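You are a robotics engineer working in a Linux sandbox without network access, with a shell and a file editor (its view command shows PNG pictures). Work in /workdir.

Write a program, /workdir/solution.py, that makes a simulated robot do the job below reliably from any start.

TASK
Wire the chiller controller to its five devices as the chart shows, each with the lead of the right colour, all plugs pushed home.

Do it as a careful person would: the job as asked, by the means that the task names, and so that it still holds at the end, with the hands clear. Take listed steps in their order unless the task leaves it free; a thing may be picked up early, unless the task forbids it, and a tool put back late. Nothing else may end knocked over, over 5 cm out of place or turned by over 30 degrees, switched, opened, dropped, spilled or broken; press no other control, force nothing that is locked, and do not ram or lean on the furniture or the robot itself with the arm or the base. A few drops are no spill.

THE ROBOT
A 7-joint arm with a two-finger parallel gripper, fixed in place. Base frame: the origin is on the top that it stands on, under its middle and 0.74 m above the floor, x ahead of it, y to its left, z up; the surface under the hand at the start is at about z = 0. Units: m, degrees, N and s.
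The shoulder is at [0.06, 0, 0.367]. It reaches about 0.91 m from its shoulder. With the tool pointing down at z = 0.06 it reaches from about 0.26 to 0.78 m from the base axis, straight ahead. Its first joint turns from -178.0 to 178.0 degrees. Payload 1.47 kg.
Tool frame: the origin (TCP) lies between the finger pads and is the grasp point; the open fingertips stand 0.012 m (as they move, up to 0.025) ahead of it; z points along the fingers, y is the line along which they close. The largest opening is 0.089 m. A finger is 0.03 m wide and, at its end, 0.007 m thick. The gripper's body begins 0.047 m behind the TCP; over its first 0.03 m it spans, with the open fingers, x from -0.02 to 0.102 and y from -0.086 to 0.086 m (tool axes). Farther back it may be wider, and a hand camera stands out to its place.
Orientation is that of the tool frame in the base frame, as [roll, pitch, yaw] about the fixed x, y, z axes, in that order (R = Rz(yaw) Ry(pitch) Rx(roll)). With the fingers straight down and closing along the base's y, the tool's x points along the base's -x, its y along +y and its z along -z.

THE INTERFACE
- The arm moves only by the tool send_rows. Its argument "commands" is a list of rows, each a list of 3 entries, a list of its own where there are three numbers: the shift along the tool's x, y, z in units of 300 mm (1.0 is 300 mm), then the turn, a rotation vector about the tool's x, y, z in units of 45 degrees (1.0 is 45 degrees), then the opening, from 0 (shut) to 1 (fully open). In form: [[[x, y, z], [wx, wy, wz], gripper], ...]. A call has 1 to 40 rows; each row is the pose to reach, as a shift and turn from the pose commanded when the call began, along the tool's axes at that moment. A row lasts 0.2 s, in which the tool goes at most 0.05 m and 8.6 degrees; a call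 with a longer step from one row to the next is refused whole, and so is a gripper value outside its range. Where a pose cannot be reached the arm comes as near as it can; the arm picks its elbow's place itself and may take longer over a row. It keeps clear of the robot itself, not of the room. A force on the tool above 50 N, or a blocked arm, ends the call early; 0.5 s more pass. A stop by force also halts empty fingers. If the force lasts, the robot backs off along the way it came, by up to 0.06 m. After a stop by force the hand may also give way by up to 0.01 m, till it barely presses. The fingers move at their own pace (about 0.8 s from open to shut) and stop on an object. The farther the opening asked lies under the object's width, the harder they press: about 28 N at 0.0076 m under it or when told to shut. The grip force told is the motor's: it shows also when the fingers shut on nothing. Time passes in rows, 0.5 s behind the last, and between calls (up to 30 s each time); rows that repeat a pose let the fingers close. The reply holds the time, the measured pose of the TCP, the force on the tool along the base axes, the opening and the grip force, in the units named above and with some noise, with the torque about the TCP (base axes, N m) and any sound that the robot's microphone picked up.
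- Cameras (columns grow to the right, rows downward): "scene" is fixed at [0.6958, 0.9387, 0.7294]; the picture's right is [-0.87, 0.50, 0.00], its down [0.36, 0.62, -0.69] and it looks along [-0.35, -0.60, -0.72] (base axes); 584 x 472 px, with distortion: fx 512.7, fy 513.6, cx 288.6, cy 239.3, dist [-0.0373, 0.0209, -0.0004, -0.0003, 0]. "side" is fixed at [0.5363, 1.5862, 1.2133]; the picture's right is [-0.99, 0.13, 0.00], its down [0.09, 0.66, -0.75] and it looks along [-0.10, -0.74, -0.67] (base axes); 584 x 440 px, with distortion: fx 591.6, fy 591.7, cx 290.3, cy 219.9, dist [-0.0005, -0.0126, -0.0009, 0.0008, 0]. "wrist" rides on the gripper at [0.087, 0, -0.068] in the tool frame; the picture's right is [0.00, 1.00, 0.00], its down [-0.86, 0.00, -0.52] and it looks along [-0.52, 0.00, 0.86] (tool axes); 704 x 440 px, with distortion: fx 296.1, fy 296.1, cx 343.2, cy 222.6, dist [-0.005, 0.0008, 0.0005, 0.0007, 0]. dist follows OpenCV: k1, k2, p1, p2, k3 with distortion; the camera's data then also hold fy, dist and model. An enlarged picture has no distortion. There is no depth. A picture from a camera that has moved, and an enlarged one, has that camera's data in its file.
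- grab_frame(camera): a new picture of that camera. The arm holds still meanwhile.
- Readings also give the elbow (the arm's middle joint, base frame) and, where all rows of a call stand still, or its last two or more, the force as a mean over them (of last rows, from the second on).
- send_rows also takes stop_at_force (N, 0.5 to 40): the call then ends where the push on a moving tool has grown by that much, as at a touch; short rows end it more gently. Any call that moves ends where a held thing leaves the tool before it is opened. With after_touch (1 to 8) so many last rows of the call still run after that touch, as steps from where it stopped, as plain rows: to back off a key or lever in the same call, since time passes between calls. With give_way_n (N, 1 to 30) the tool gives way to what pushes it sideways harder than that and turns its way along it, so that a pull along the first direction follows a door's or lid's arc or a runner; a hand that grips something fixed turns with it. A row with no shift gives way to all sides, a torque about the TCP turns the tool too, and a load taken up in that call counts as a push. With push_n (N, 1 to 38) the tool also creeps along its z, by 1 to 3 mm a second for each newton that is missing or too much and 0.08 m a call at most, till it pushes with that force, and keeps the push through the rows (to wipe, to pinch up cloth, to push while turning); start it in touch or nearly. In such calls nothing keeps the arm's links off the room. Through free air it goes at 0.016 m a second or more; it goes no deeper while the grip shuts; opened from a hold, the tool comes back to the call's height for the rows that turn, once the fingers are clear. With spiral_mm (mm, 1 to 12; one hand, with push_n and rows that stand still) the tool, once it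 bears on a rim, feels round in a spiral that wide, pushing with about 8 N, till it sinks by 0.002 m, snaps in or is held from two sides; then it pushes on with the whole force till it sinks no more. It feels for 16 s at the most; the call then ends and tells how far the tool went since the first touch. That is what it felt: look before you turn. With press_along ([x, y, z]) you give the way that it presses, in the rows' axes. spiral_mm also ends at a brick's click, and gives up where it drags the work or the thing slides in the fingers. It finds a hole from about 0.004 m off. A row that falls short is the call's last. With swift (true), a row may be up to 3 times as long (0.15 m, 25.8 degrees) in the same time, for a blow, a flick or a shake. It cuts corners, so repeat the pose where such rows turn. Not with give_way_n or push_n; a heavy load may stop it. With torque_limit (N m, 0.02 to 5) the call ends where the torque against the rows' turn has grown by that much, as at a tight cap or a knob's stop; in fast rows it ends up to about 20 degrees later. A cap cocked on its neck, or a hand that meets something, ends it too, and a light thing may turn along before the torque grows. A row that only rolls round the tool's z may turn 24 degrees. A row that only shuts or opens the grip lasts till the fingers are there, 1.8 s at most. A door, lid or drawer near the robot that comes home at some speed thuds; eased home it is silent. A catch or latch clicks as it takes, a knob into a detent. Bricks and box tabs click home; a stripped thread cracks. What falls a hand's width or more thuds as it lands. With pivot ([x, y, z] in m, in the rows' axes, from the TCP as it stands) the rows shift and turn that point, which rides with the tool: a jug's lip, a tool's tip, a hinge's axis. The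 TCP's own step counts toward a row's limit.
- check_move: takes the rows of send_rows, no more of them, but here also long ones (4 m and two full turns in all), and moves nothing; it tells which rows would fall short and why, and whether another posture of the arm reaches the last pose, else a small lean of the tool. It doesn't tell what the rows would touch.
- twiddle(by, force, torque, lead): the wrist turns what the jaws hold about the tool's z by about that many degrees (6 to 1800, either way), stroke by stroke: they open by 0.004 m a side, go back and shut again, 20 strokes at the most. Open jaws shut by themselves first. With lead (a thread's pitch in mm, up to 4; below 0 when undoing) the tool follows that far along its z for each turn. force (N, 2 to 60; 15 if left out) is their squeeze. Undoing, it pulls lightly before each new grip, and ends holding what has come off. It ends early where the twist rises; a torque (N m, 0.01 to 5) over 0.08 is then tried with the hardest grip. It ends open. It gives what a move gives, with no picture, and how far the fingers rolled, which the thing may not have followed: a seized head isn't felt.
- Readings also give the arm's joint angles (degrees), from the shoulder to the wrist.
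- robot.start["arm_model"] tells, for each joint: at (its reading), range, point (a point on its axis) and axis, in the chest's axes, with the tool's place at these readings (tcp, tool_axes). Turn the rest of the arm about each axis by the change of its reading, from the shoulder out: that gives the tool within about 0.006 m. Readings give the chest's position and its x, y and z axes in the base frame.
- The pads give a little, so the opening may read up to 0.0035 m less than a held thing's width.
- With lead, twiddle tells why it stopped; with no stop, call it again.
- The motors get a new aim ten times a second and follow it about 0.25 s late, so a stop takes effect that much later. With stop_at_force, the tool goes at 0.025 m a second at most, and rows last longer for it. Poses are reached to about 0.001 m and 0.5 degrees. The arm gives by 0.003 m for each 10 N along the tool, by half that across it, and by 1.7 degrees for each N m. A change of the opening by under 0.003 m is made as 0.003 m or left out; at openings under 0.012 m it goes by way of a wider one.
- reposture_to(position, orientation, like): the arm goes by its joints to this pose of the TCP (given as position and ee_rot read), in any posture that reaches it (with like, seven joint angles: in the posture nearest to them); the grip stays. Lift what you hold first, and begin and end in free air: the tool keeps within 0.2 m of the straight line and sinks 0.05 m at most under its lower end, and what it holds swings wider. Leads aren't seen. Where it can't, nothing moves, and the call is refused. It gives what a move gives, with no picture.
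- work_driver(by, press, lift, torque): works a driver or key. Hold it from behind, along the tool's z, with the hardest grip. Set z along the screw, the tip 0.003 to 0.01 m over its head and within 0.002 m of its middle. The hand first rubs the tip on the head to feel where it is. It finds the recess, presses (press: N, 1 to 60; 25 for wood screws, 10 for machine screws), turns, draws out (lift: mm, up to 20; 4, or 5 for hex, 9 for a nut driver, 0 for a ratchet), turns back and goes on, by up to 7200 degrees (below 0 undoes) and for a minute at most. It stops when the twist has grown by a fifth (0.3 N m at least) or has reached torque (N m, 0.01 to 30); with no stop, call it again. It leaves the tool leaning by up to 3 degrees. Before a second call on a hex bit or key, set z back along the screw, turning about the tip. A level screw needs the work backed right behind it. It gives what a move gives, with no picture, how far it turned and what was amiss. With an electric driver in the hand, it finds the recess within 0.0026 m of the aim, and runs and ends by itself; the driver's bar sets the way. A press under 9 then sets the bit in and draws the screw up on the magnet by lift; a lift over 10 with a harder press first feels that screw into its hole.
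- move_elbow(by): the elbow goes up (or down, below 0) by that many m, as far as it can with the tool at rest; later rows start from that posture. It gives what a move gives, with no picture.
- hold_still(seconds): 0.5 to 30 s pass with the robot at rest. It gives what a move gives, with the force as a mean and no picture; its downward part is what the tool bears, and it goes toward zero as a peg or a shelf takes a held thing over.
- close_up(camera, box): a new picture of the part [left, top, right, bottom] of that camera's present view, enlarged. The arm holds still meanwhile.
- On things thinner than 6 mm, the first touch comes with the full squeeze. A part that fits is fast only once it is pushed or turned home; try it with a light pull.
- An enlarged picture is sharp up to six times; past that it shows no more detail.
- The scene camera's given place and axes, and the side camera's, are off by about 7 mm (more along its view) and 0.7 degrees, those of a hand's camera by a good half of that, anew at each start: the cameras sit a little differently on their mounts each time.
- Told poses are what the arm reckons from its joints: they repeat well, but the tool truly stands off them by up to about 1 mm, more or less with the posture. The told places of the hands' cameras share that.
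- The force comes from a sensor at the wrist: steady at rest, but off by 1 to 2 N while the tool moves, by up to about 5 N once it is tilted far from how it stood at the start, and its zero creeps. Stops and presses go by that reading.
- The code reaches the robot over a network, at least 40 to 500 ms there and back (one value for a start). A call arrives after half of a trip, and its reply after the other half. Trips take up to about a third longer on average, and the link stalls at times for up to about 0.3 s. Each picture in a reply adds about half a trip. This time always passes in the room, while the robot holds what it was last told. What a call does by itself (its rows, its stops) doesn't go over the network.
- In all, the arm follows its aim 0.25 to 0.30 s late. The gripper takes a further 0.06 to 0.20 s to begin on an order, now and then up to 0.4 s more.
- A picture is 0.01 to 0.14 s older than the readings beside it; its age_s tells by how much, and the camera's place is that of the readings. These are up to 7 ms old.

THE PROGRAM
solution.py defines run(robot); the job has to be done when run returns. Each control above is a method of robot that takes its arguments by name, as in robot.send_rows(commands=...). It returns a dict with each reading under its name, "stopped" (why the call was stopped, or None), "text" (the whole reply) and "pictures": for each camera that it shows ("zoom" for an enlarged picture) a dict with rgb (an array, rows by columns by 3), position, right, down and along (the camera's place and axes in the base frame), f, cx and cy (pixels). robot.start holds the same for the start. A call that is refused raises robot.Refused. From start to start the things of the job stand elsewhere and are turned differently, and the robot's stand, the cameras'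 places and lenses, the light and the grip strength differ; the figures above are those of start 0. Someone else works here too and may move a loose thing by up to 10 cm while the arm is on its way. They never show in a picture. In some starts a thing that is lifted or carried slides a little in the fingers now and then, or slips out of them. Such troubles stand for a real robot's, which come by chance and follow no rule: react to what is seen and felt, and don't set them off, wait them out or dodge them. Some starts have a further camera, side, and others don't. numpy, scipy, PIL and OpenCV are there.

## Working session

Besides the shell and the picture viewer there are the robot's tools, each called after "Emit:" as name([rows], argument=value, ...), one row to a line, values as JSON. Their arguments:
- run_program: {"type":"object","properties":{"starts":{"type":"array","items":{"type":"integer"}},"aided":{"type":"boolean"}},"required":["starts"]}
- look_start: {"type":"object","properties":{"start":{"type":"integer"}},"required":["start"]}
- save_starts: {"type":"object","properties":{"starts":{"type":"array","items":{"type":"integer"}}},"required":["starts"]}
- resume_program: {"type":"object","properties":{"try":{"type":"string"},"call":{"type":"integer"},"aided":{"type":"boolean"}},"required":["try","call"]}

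Start 0 reads:
time_s: 0.0
position: [0.4603, 0.0475, 0.2759]
ee_rot: [180.0, 0.0, -180.0]
wrist_force: [0.0, 0.0, 0.0]
wrist_torque: [0.0, 0.0, 0.0]
grip_width: 0.0888
grip_force: 0.0
joint angles: [85.1, -32.6, -71.6, 133.6, -35.1, 62.8, -145.6]
elbow: [0.0971, -0.148, 0.6232]
chest position: [0.0001, -0.0001, 0.367]
chest axes: [[1.0, 0.0004, 0.0], [-0.0004, 1.0, 0.0], [0.0, 0.0, 1.0]]
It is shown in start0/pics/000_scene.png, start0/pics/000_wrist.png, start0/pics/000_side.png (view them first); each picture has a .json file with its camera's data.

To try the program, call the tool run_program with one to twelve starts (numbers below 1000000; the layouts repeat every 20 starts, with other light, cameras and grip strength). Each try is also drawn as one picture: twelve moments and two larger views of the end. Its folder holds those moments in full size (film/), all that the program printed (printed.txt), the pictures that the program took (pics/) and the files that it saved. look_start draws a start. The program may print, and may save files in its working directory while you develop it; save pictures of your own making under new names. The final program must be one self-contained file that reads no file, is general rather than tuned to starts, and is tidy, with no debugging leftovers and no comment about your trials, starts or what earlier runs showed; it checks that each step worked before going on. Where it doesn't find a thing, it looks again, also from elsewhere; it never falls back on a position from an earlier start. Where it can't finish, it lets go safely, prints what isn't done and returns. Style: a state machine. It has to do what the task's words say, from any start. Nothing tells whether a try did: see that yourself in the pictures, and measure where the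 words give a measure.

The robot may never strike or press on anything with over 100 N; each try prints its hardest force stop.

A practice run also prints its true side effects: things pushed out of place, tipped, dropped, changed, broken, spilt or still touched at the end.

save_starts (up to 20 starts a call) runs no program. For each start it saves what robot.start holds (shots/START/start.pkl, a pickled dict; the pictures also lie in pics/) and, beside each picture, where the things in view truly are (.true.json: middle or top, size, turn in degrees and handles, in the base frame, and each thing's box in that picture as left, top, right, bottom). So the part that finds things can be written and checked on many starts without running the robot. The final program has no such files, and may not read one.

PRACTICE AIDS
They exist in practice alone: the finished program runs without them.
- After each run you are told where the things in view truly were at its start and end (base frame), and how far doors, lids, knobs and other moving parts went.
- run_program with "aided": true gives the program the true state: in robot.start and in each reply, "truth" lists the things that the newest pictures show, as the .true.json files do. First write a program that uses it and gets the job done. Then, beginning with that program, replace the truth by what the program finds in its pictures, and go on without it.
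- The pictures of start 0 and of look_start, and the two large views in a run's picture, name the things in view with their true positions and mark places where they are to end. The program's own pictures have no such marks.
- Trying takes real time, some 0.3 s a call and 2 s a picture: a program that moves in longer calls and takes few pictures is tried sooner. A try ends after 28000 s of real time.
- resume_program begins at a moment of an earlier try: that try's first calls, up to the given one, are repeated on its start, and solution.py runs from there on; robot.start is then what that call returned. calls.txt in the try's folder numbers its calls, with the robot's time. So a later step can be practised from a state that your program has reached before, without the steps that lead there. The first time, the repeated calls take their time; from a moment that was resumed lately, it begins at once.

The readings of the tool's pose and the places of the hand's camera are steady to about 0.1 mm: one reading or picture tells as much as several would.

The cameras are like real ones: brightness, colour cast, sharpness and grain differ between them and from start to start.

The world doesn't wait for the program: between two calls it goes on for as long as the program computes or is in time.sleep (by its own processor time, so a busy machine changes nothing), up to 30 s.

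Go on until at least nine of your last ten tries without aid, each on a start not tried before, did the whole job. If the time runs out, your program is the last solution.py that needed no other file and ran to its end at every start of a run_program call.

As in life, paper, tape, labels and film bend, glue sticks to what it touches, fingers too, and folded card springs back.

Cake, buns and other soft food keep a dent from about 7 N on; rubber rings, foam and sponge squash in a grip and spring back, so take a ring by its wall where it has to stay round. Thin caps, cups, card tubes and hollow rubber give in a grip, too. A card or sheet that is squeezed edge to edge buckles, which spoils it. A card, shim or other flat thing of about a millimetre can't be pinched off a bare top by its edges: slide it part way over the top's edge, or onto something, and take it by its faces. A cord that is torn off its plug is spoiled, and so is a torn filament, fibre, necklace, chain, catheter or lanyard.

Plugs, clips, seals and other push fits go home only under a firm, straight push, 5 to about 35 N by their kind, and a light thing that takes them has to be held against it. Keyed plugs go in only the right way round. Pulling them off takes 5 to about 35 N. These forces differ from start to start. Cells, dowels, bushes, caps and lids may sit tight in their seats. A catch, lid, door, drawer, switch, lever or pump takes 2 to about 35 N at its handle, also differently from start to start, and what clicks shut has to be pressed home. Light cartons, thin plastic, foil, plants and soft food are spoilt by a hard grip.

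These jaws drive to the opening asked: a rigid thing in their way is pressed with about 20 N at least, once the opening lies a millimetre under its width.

```bash
cd /workdir; ls -laR . | head -50; cat start0/pics/*.json; nproc; free -g
```

```text
.:
total 16
drwxr-xr-x  4 agent agent 4096 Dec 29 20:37 .
drwxr-xr-x 22 root  root  4096 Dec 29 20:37 ..
drwxr-xr-x  2 agent agent 4096 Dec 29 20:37 pics
drwxr-xr-x  3 agent agent 4096 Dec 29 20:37 start0

./pics:
total 8
drwxr-xr-x 2 agent agent 4096 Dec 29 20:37 .
drwxr-xr-x 4 agent agent 4096 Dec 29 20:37 ..

./start0:
total 12
drwxr-xr-x 3 agent agent 4096 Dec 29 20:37 .
drwxr-xr-x 4 agent agent 4096 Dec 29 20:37 ..
drwxr-xr-x 2 agent agent 4096 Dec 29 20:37 pics

./start0/pics:
total 1204
drwxr-xr-x 2 agent agent   4096 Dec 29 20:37 .
drwxr-xr-x 3 agent agent   4096 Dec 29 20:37 ..
-rw-r--r-- 1 agent agent    275 Jan  1  1970 000_scene.json
-rw-r--r-- 1 agent agent 363107 Jan  1  1970 000_scene.png
-rw-r--r-- 1 agent agent    276 Jan  1  1970 000_side.json
-rw-r--r-- 1 agent agent 409122 Jan  1  1970 000_side.png
-rw-r--r-- 1 agent agent    265 Jan  1  1970 000_wrist.json
-rw-r--r-- 1 agent agent 437112 Jan  1  1970 000_wrist.png
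{"position": [0.6958, 0.9387, 0.7294], "right": [-0.8651, 0.5016, 0.0], "down": [0.3612, 0.6229, -0.6939], "along": [-0.3481, -0.6003, -0.72], "f": 512.7, "cx": 288.6, "cy": 239.3, "fy": 513.6, "dist": [-0.0373, 0.0209, -0.0004, -0.0003, 0], "model": "radial", "age_s": 0.09}{"position": [0.5363, 1.5862, 1.2133], "right": [-0.9918, 0.1279, 0.0], "down": [0.0851, 0.66, -0.7464], "along": [-0.0955, -0.7403, -0.6655], "f": 591.6, "cx": 290.3, "cy": 219.9, "fy": 591.7, "dist": [-0.0005, -0.0126, -0.0009, 0.0008, 0], "model": "radial", "age_s": 0.108}{"position": [0.374, 0.0469, 0.343], "right": [-0.001, 1.0, -0.0005], "down": [0.8554, 0.0011, 0.518], "along": [0.518, 0.0, -0.8554], "f": 296.1, "cx": 343.2, "cy": 222.6, "fy": 296.1, "dist": [-0.005, 0.0008, 0.0005, 0.0007, 0], "model": "radial", "age_s": 0.104}2
               total        used        free      shared  buff/cache   available
Mem:               3           0           3           0           0           3
Swap:              0           0           0
```

View /workdir/start0/pics/000_scene.png

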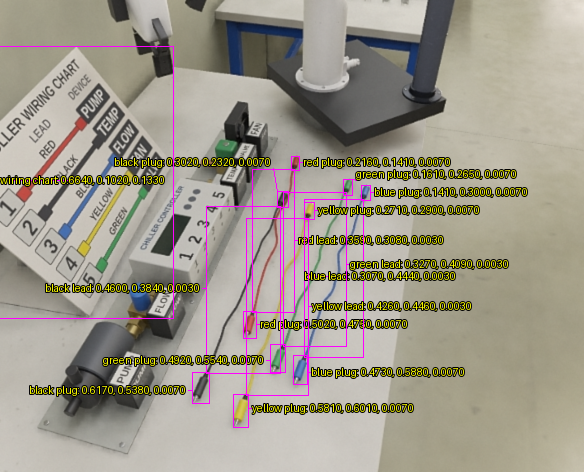

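View /workdir/start0/pics/000_wrist.png

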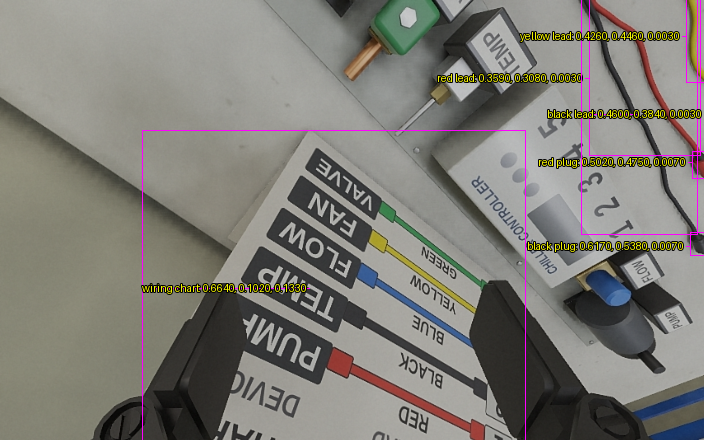

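View /workdir/start0/pics/000_side.png

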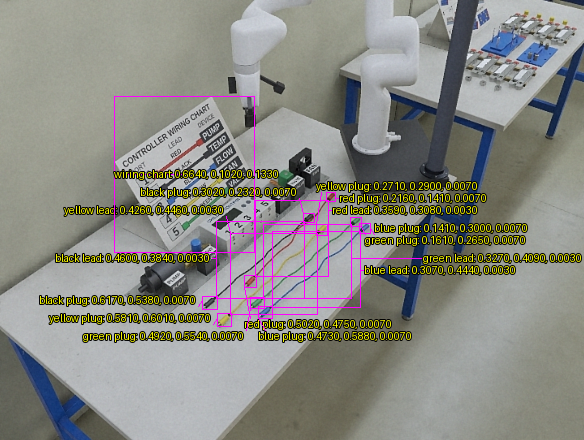

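Emit:
save_starts(starts=[0,1,2,3,4,5,6,7,8,9,10,11,12,13,14,15,16,17,18,19])

```text
shots/0: start.pkl, pics/000_scene.true.json, pics/000_wrist.true.json, pics/000_side.true.json
shots/1: start.pkl, pics/000_scene.true.json, pics/000_wrist.true.json, pics/000_side.true.json
shots/2: start.pkl, pics/000_scene.true.json, pics/000_wrist.true.json, pics/000_side.true.json
shots/3: start.pkl, pics/000_scene.true.json, pics/000_wrist.true.json, pics/000_side.true.json
shots/4: start.pkl, pics/000_scene.true.json, pics/000_wrist.true.json, pics/000_side.true.json
shots/5: start.pkl, pics/000_scene.true.json, pics/000_wrist.true.json, pics/000_side.true.json
shots/6: start.pkl, pics/000_scene.true.json, pics/000_wrist.true.json, pics/000_side.true.json
shots/7: start.pkl, pics/000_scene.true.json, pics/000_wrist.true.json, pics/000_side.true.json
shots/8: start.pkl, pics/000_scene.true.json, pics/000_wrist.true.json, pics/000_side.true.json
shots/9: start.pkl, pics/000_scene.true.json, pics/000_wrist.true.json, pics/000_side.true.json
shots/10: start.pkl, pics/000_scene.true.json, pics/000_wrist.true.json, pics/000_side.true.json
shots/11: start.pkl, pics/000_scene.true.json, pics/000_wrist.true.json, pics/000_side.true.json
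shots/12: start.pkl, pics/000_scene.true.json, pics/000_wrist.true.json, pics/000_side.true.json
shots/13: start.pkl, pics/000_scene.true.json, pics/000_wrist.true.json, pics/000_side.true.json
shots/14: start.pkl, pics/000_scene.true.json, pics/000_wrist.true.json, pics/000_side.true.json
shots/15: start.pkl, pics/000_scene.true.json, pics/000_wrist.true.json, pics/000_side.true.json
shots/16: start.pkl, pics/000_scene.true.json, pics/000_wrist.true.json, pics/000_side.true.json
shots/17: start.pkl, pics/000_scene.true.json, pics/000_wrist.true.json, pics/000_side.true.json
shots/18: start.pkl, pics/000_scene.true.json, pics/000_wrist.true.json, pics/000_side.true.json
shots/19: start.pkl, pics/000_scene.true.json, pics/000_wrist.true.json, pics/000_side.true.json
```

```bash
cd /workdir; ls -R shots/0; cat shots/0/pics/000_scene.true.json; echo; python3 -c "
import pickle
d=pickle.load(open('shots/0/start.pkl','rb'))
for k,v in d.items():
    if k=='pictures':
        for c,p in v.items(): print(c,{a:(b.shape if hasattr(b,'shape') else b) for a,b in p.items()})
    else: print(k,v)
"; python3 -V; pip list 2>/dev/null; fc-list | head -30
```

```text
shots/0:
pics
start.pkl

shots/0/pics:
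000_scene.json
000_scene.png
000_scene.true.json
000_side.json
000_side.png
000_side.true.json
000_wrist.json
000_wrist.png
000_wrist.true.json
{"time_s": 0.0, "things": [{"name": "red lead", "centre": [0.359, 0.308, 0.003], "corners": [[0.487, 0.457, 0.007], [0.487, 0.457, 0.007], [0.231, 0.158, 0.007], [0.231, 0.158, 0.007]], "top_z": 0.007, "box": [252, 169, 294, 312]}, {"name": "red plug", "centre": [0.502, 0.475, 0.007], "size": [0.014, 0.014, 0.05], "yaw": -40.0, "tilt": 90, "foot_top_z": [0.0, 0.014], "box": [243, 311, 256, 338]}, {"name": "red plug", "centre": [0.216, 0.141, 0.007], "size": [0.014, 0.014, 0.05], "yaw": -40.0, "tilt": 90, "foot_top_z": [0.0, 0.014], "box": [291, 156, 299, 170]}, {"name": "blue lead", "centre": [0.307, 0.444, 0.003], "corners": [[0.456, 0.573, 0.007], [0.158, 0.315, 0.007], [0.158, 0.315, 0.007], [0.456, 0.573, 0.007]], "top_z": 0.007, "box": [304, 199, 363, 357]}, {"name": "blue plug", "centre": [0.473, 0.588, 0.007], "size": [0.014, 0.014, 0.05], "yaw": 130.0, "tilt": 90, "foot_top_z": [0.0, 0.014], "box": [293, 355, 307, 384]}, {"name": "blue plug", "centre": [0.141, 0.3, 0.007], "size": [0.014, 0.014, 0.05], "yaw": -49.0, "tilt": 90, "foot_top_z": [0.0, 0.014], "box": [361, 185, 370, 200]}, {"name": "black lead", "centre": [0.46, 0.384, 0.003], "corners": [[0.6, 0.522, 0.007], [0.6, 0.522, 0.007], [0.318, 0.247, 0.007], [0.318, 0.247, 0.007]], "top_z": 0.007, "box": [206, 206, 280, 373]}, {"name": "black plug", "centre": [0.617, 0.538, 0.007], "size": [0.014, 0.014, 0.05], "yaw": -46.0, "tilt": 90, "foot_top_z": [-0.002, 0.015], "box": [192, 372, 209, 403]}, {"name": "black plug", "centre": [0.302, 0.232, 0.007], "size": [0.014, 0.014, 0.05], "yaw": 133.0, "tilt": 90, "foot_top_z": [-0.002, 0.015], "box": [277, 191, 288, 207]},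 {"name": "green lead", "centre": [0.327, 0.409, 0.003], "corners": [[0.475, 0.539, 0.007], [0.178, 0.28, 0.007], [0.178, 0.28, 0.007], [0.475, 0.539, 0.007]], "top_z": 0.007, "box": [283, 192, 346, 346]}, {"name": "green plug", "centre": [0.492, 0.554, 0.007], "size": [0.014, 0.014, 0.05], "yaw": -49.0, "tilt": 90, "foot_top_z": [-0.002, 0.015], "box": [270, 344, 285, 372]}, {"name": "green plug", "centre": [0.161, 0.265, 0.007], "size": [0.014, 0.014, 0.05], "yaw": 131.0, "tilt": 90, "foot_top_z": [-0.002, 0.015], "box": [343, 179, 352, 195]}, {"name": "yellow lead", "centre": [0.426, 0.446, 0.003], "corners": [[0.565, 0.585, 0.007], [0.565, 0.585, 0.007], [0.287, 0.306, 0.007], [0.287, 0.306, 0.007]], "top_z": 0.007, "box": [246, 218, 308, 395]}, {"name": "yellow plug", "centre": [0.581, 0.601, 0.007], "size": [0.014, 0.014, 0.05], "yaw": 135.0, "tilt": 90, "foot_top_z": [0.0, 0.014], "box": [233, 394, 248, 427]}, {"name": "yellow plug", "centre": [0.271, 0.29, 0.007], "size": [0.014, 0.014, 0.05], "yaw": -45.0, "tilt": 90, "foot_top_z": [0.0, 0.014], "box": [304, 202, 314, 219]}, {"name": "wiring chart", "centre": [0.664, 0.102, 0.133], "size": [0.42, 0.193, 0.265], "yaw": -130.0, "tilt": 0, "foot_top_z": [0.0, 0.265], "box": [-10, 46, 173, 318]}]}
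stopped None
text time_s: 0.0
position: [0.4603, 0.0475, 0.2759]
ee_rot: [180.0, 0.0, -180.0]
wrist_force: [0.0, 0.0, 0.0]
wrist_torque: [0.0, 0.0, 0.0]
grip_width: 0.0888
grip_force: 0.0
joint angles: [85.1, -32.6, -71.6, 133.6, -35.1, 62.8, -145.6]
elbow: [0.0971, -0.148, 0.6232]
chest position: [0.0001, -0.0001, 0.367]
chest axes: [[1.0, 0.0004, 0.0], [-0.0004, 1.0, 0.0], [0.0, 0.0, 1.0]]
time_s 0.0
position [0.4603, 0.0475, 0.2759]
ee_rot [180.0, 0.0, -180.0]
wrist_force [0.0, 0.0, 0.0]
wrist_torque [0.0, 0.0, 0.0]
grip_width 0.0888
grip_force 0.0
joint angles [85.1, -32.6, -71.6, 133.6, -35.1, 62.8, -145.6]
elbow [0.0971, -0.148, 0.6232]
chest position [0.0001, -0.0001, 0.367]
chest axes [[1.0, 0.0004, 0.0], [-0.0004, 1.0, 0.0], [0.0, 0.0, 1.0]]
scene {'position': (3,), 'right': (3,), 'down': (3,), 'along': (3,), 'f': 512.7, 'cx': 288.6, 'cy': 239.3, 'fy': 513.6, 'dist': (5,), 'model': 'radial', 'age_s': 0.09, 'rgb': (472, 584, 3)}
wrist {'position': (3,), 'right': (3,), 'down': (3,), 'along': (3,), 'f': 296.1, 'cx': 343.2, 'cy': 222.6, 'fy': 296.1, 'dist': (5,), 'model': 'radial', 'age_s': 0.104, 'rgb': (440, 704, 3)}
side {'position': (3,), 'right': (3,), 'down': (3,), 'along': (3,), 'f': 591.6, 'cx': 290.3, 'cy': 219.9, 'fy': 591.7, 'dist': (5,), 'model': 'radial', 'age_s': 0.108, 'rgb': (440, 584, 3)}
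arm_model {'at': [85.09, -32.59, -71.62, 133.56, -35.09, 62.79, -145.59], 'range': [[-175.0, 175.0], [-116.0, 118.0], [-175.0, 175.0], [-3.0, 181.0], [-175.0, 175.0], [-95.0, 178.0], [-175.0, 175.0]], 'point': [[0.06, 0.0, 0.0], [0.06, 0.0, 0.0], [0.0465, -0.1573, 0.2469], [0.0973, -0.1476, 0.2558], [0.3976, 0.0043, 0.1555], [0.3976, 0.0043, 0.1555], [0.4603, 0.0472, 0.0585]], 'axis': [[0.0, 0.0, 1.0], [-0.9963, 0.0856, 0.0], [-0.0461, -0.5367, 0.8425], [-0.2458, 0.8236, 0.5112], [0.7334, 0.5028, -0.4574], [-0.5655, 0.8248, -0.0001], [-0.0001, -0.0002, -1.0]], 'slides': [False, False, False, False, False, False, False], 'tcp': [0.4603, 0.0472, -0.0913], 'tool_axes': [[-1.0, -0.0005, 0.0001], [-0.0005, 1.0, -0.0002], [-0.0001, -0.0002, -1.0]]}
Python 3.13.15bash: fc-list: command not found
```

```bash
cd /workdir; mkdir -p tmp; python3 -c "
import pickle,numpy as np,cv2
for g in range(5):
    ims=[]
    for s in range(g*4,g*4+4):
        d=pickle.load(open(f'shots/{s}/start.pkl','rb'))
        im=d['pictures']['scene']['rgb']
        print(s,im.shape,list(d['pictures']),d['position'],d['ee_rot'],d['pictures']['scene']['position'],d['pictures']['scene']['f'])
        im=cv2.resize(im,None,fx=1.5,fy=1.5,interpolation=cv2.INTER_CUBIC)
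        c=np.zeros((720,900,3),np.uint8); c[:im.shape[0],:im.shape[1]]=im[:720,:900]
        cv2.putText(c,str(s),(10,30),0,1,(255,0,0),2)
        ims.append(c)
    m=np.vstack([np.hstack(ims[:2]),np.hstack(ims[2:])])
    cv2.imwrite(f'tmp/scenes{g}.png',m[...,::-1])
"
```

```text
0 (472, 584, 3) ['scene', 'wrist', 'side'] [0.4603, 0.0475, 0.2759] [180.0, 0.0, -180.0] [0.6958 0.9387 0.7294] 512.7
1 (472, 584, 3) ['scene', 'wrist', 'side'] [0.2304, 0.2827, 0.3703] [180.0, 0.0, -179.9] [0.4363 0.7424 0.8682] 553.7
2 (472, 584, 3) ['scene', 'wrist', 'side'] [0.1276, 0.4878, 0.3484] [-179.9, 0.0, -180.0] [0.4332 1.0223 0.8308] 565.6
3 (472, 584, 3) ['scene', 'wrist', 'side'] [0.1666, 0.3348, 0.3613] [180.0, 0.0, -180.0] [0.5916 1.1568 1.0591] 612.0
4 (472, 584, 3) ['scene', 'wrist', 'side'] [0.3624, 0.1674, 0.3729] [179.9, 0.0, 179.9] [0.4466 1.0287 0.6833] 527.7
5 (472, 584, 3) ['scene', 'wrist', 'side'] [0.3908, 0.2477, 0.3617] [-179.9, 0.0, 180.0] [0.6669 1.101  1.1076] 612.0
6 (472, 584, 3) ['scene', 'wrist', 'side'] [-0.0444, -0.4986, 0.3424] [180.0, 0.0, -180.0] [ 0.2539 -1.3633  1.0025] 612.0
7 (472, 584, 3) ['scene', 'wrist', 'side'] [0.416, 0.2022, 0.3506] [-179.8, 0.0, 180.0] [0.3408 0.9242 0.8226] 545.7
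8 (472, 584, 3) ['scene', 'wrist', 'side'] [0.3482, 0.3476, 0.3244] [-179.9, 0.0, -179.9] [0.4905 0.9955 0.6716] 505.6
9 (472, 584, 3) ['scene', 'wrist', 'side'] [0.3491, 0.1237, 0.3642] [179.9, 0.1, -180.0] [0.6806 1.0182 0.6899] 499.6
10 (472, 584, 3) ['scene', 'wrist', 'side'] [0.123, 0.3659, 0.2764] [-179.9, 0.0, -180.0] [0.455  1.0182 0.6719] 558.4
11 (472, 584, 3) ['scene', 'wrist', 'side'] [0.461, -0.0404, 0.3069] [180.0, 0.0, -179.9] [0.6874 1.2678 0.8339] 612.0
12 (472, 584, 3) ['scene', 'wrist', 'side'] [0.4254, 0.3081, 0.3098] [180.0, 0.0, 180.0] [-0.275   0.3453  0.7286] 548.2
13 (472, 584, 3) ['scene', 'wrist', 'side'] [0.2157, -0.4738, 0.2981] [-179.9, 0.1, 179.9] [ 1.3235 -0.4652  0.9057] 612.0
14 (472, 584, 3) ['scene', 'wrist', 'side'] [0.2584, 0.3964, 0.359] [-180.0, 0.0, -180.0] [-0.2906  0.3297  0.6892] 516.1
15 (472, 584, 3) ['scene', 'wrist', 'side'] [0.4521, -0.1004, 0.2935] [180.0, 0.0, -179.8] [0.4904 1.4239 0.7882] 612.0
16 (472, 584, 3) ['scene', 'wrist', 'side'] [0.1644, 0.3647, 0.3208] [180.0, 0.0, 180.0] [0.6013 1.3105 0.8203] 612.0
17 (472, 584, 3) ['scene', 'wrist', 'side'] [0.1575, 0.3343, 0.2961] [-179.9, 0.0, -180.0] [0.6147 1.0017 0.6996] 506.6
18 (472, 584, 3) ['scene', 'wrist', 'side'] [0.2971, 0.4146, 0.3471] [179.9, 0.0, -180.0] [0.5038 0.9026 0.78  ] 535.5
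19 (472, 584, 3) ['scene', 'wrist', 'side'] [0.38, 0.3751, 0.3706] [180.0, 0.0, 180.0] [0.9638 1.0807 0.8983] 612.0
```

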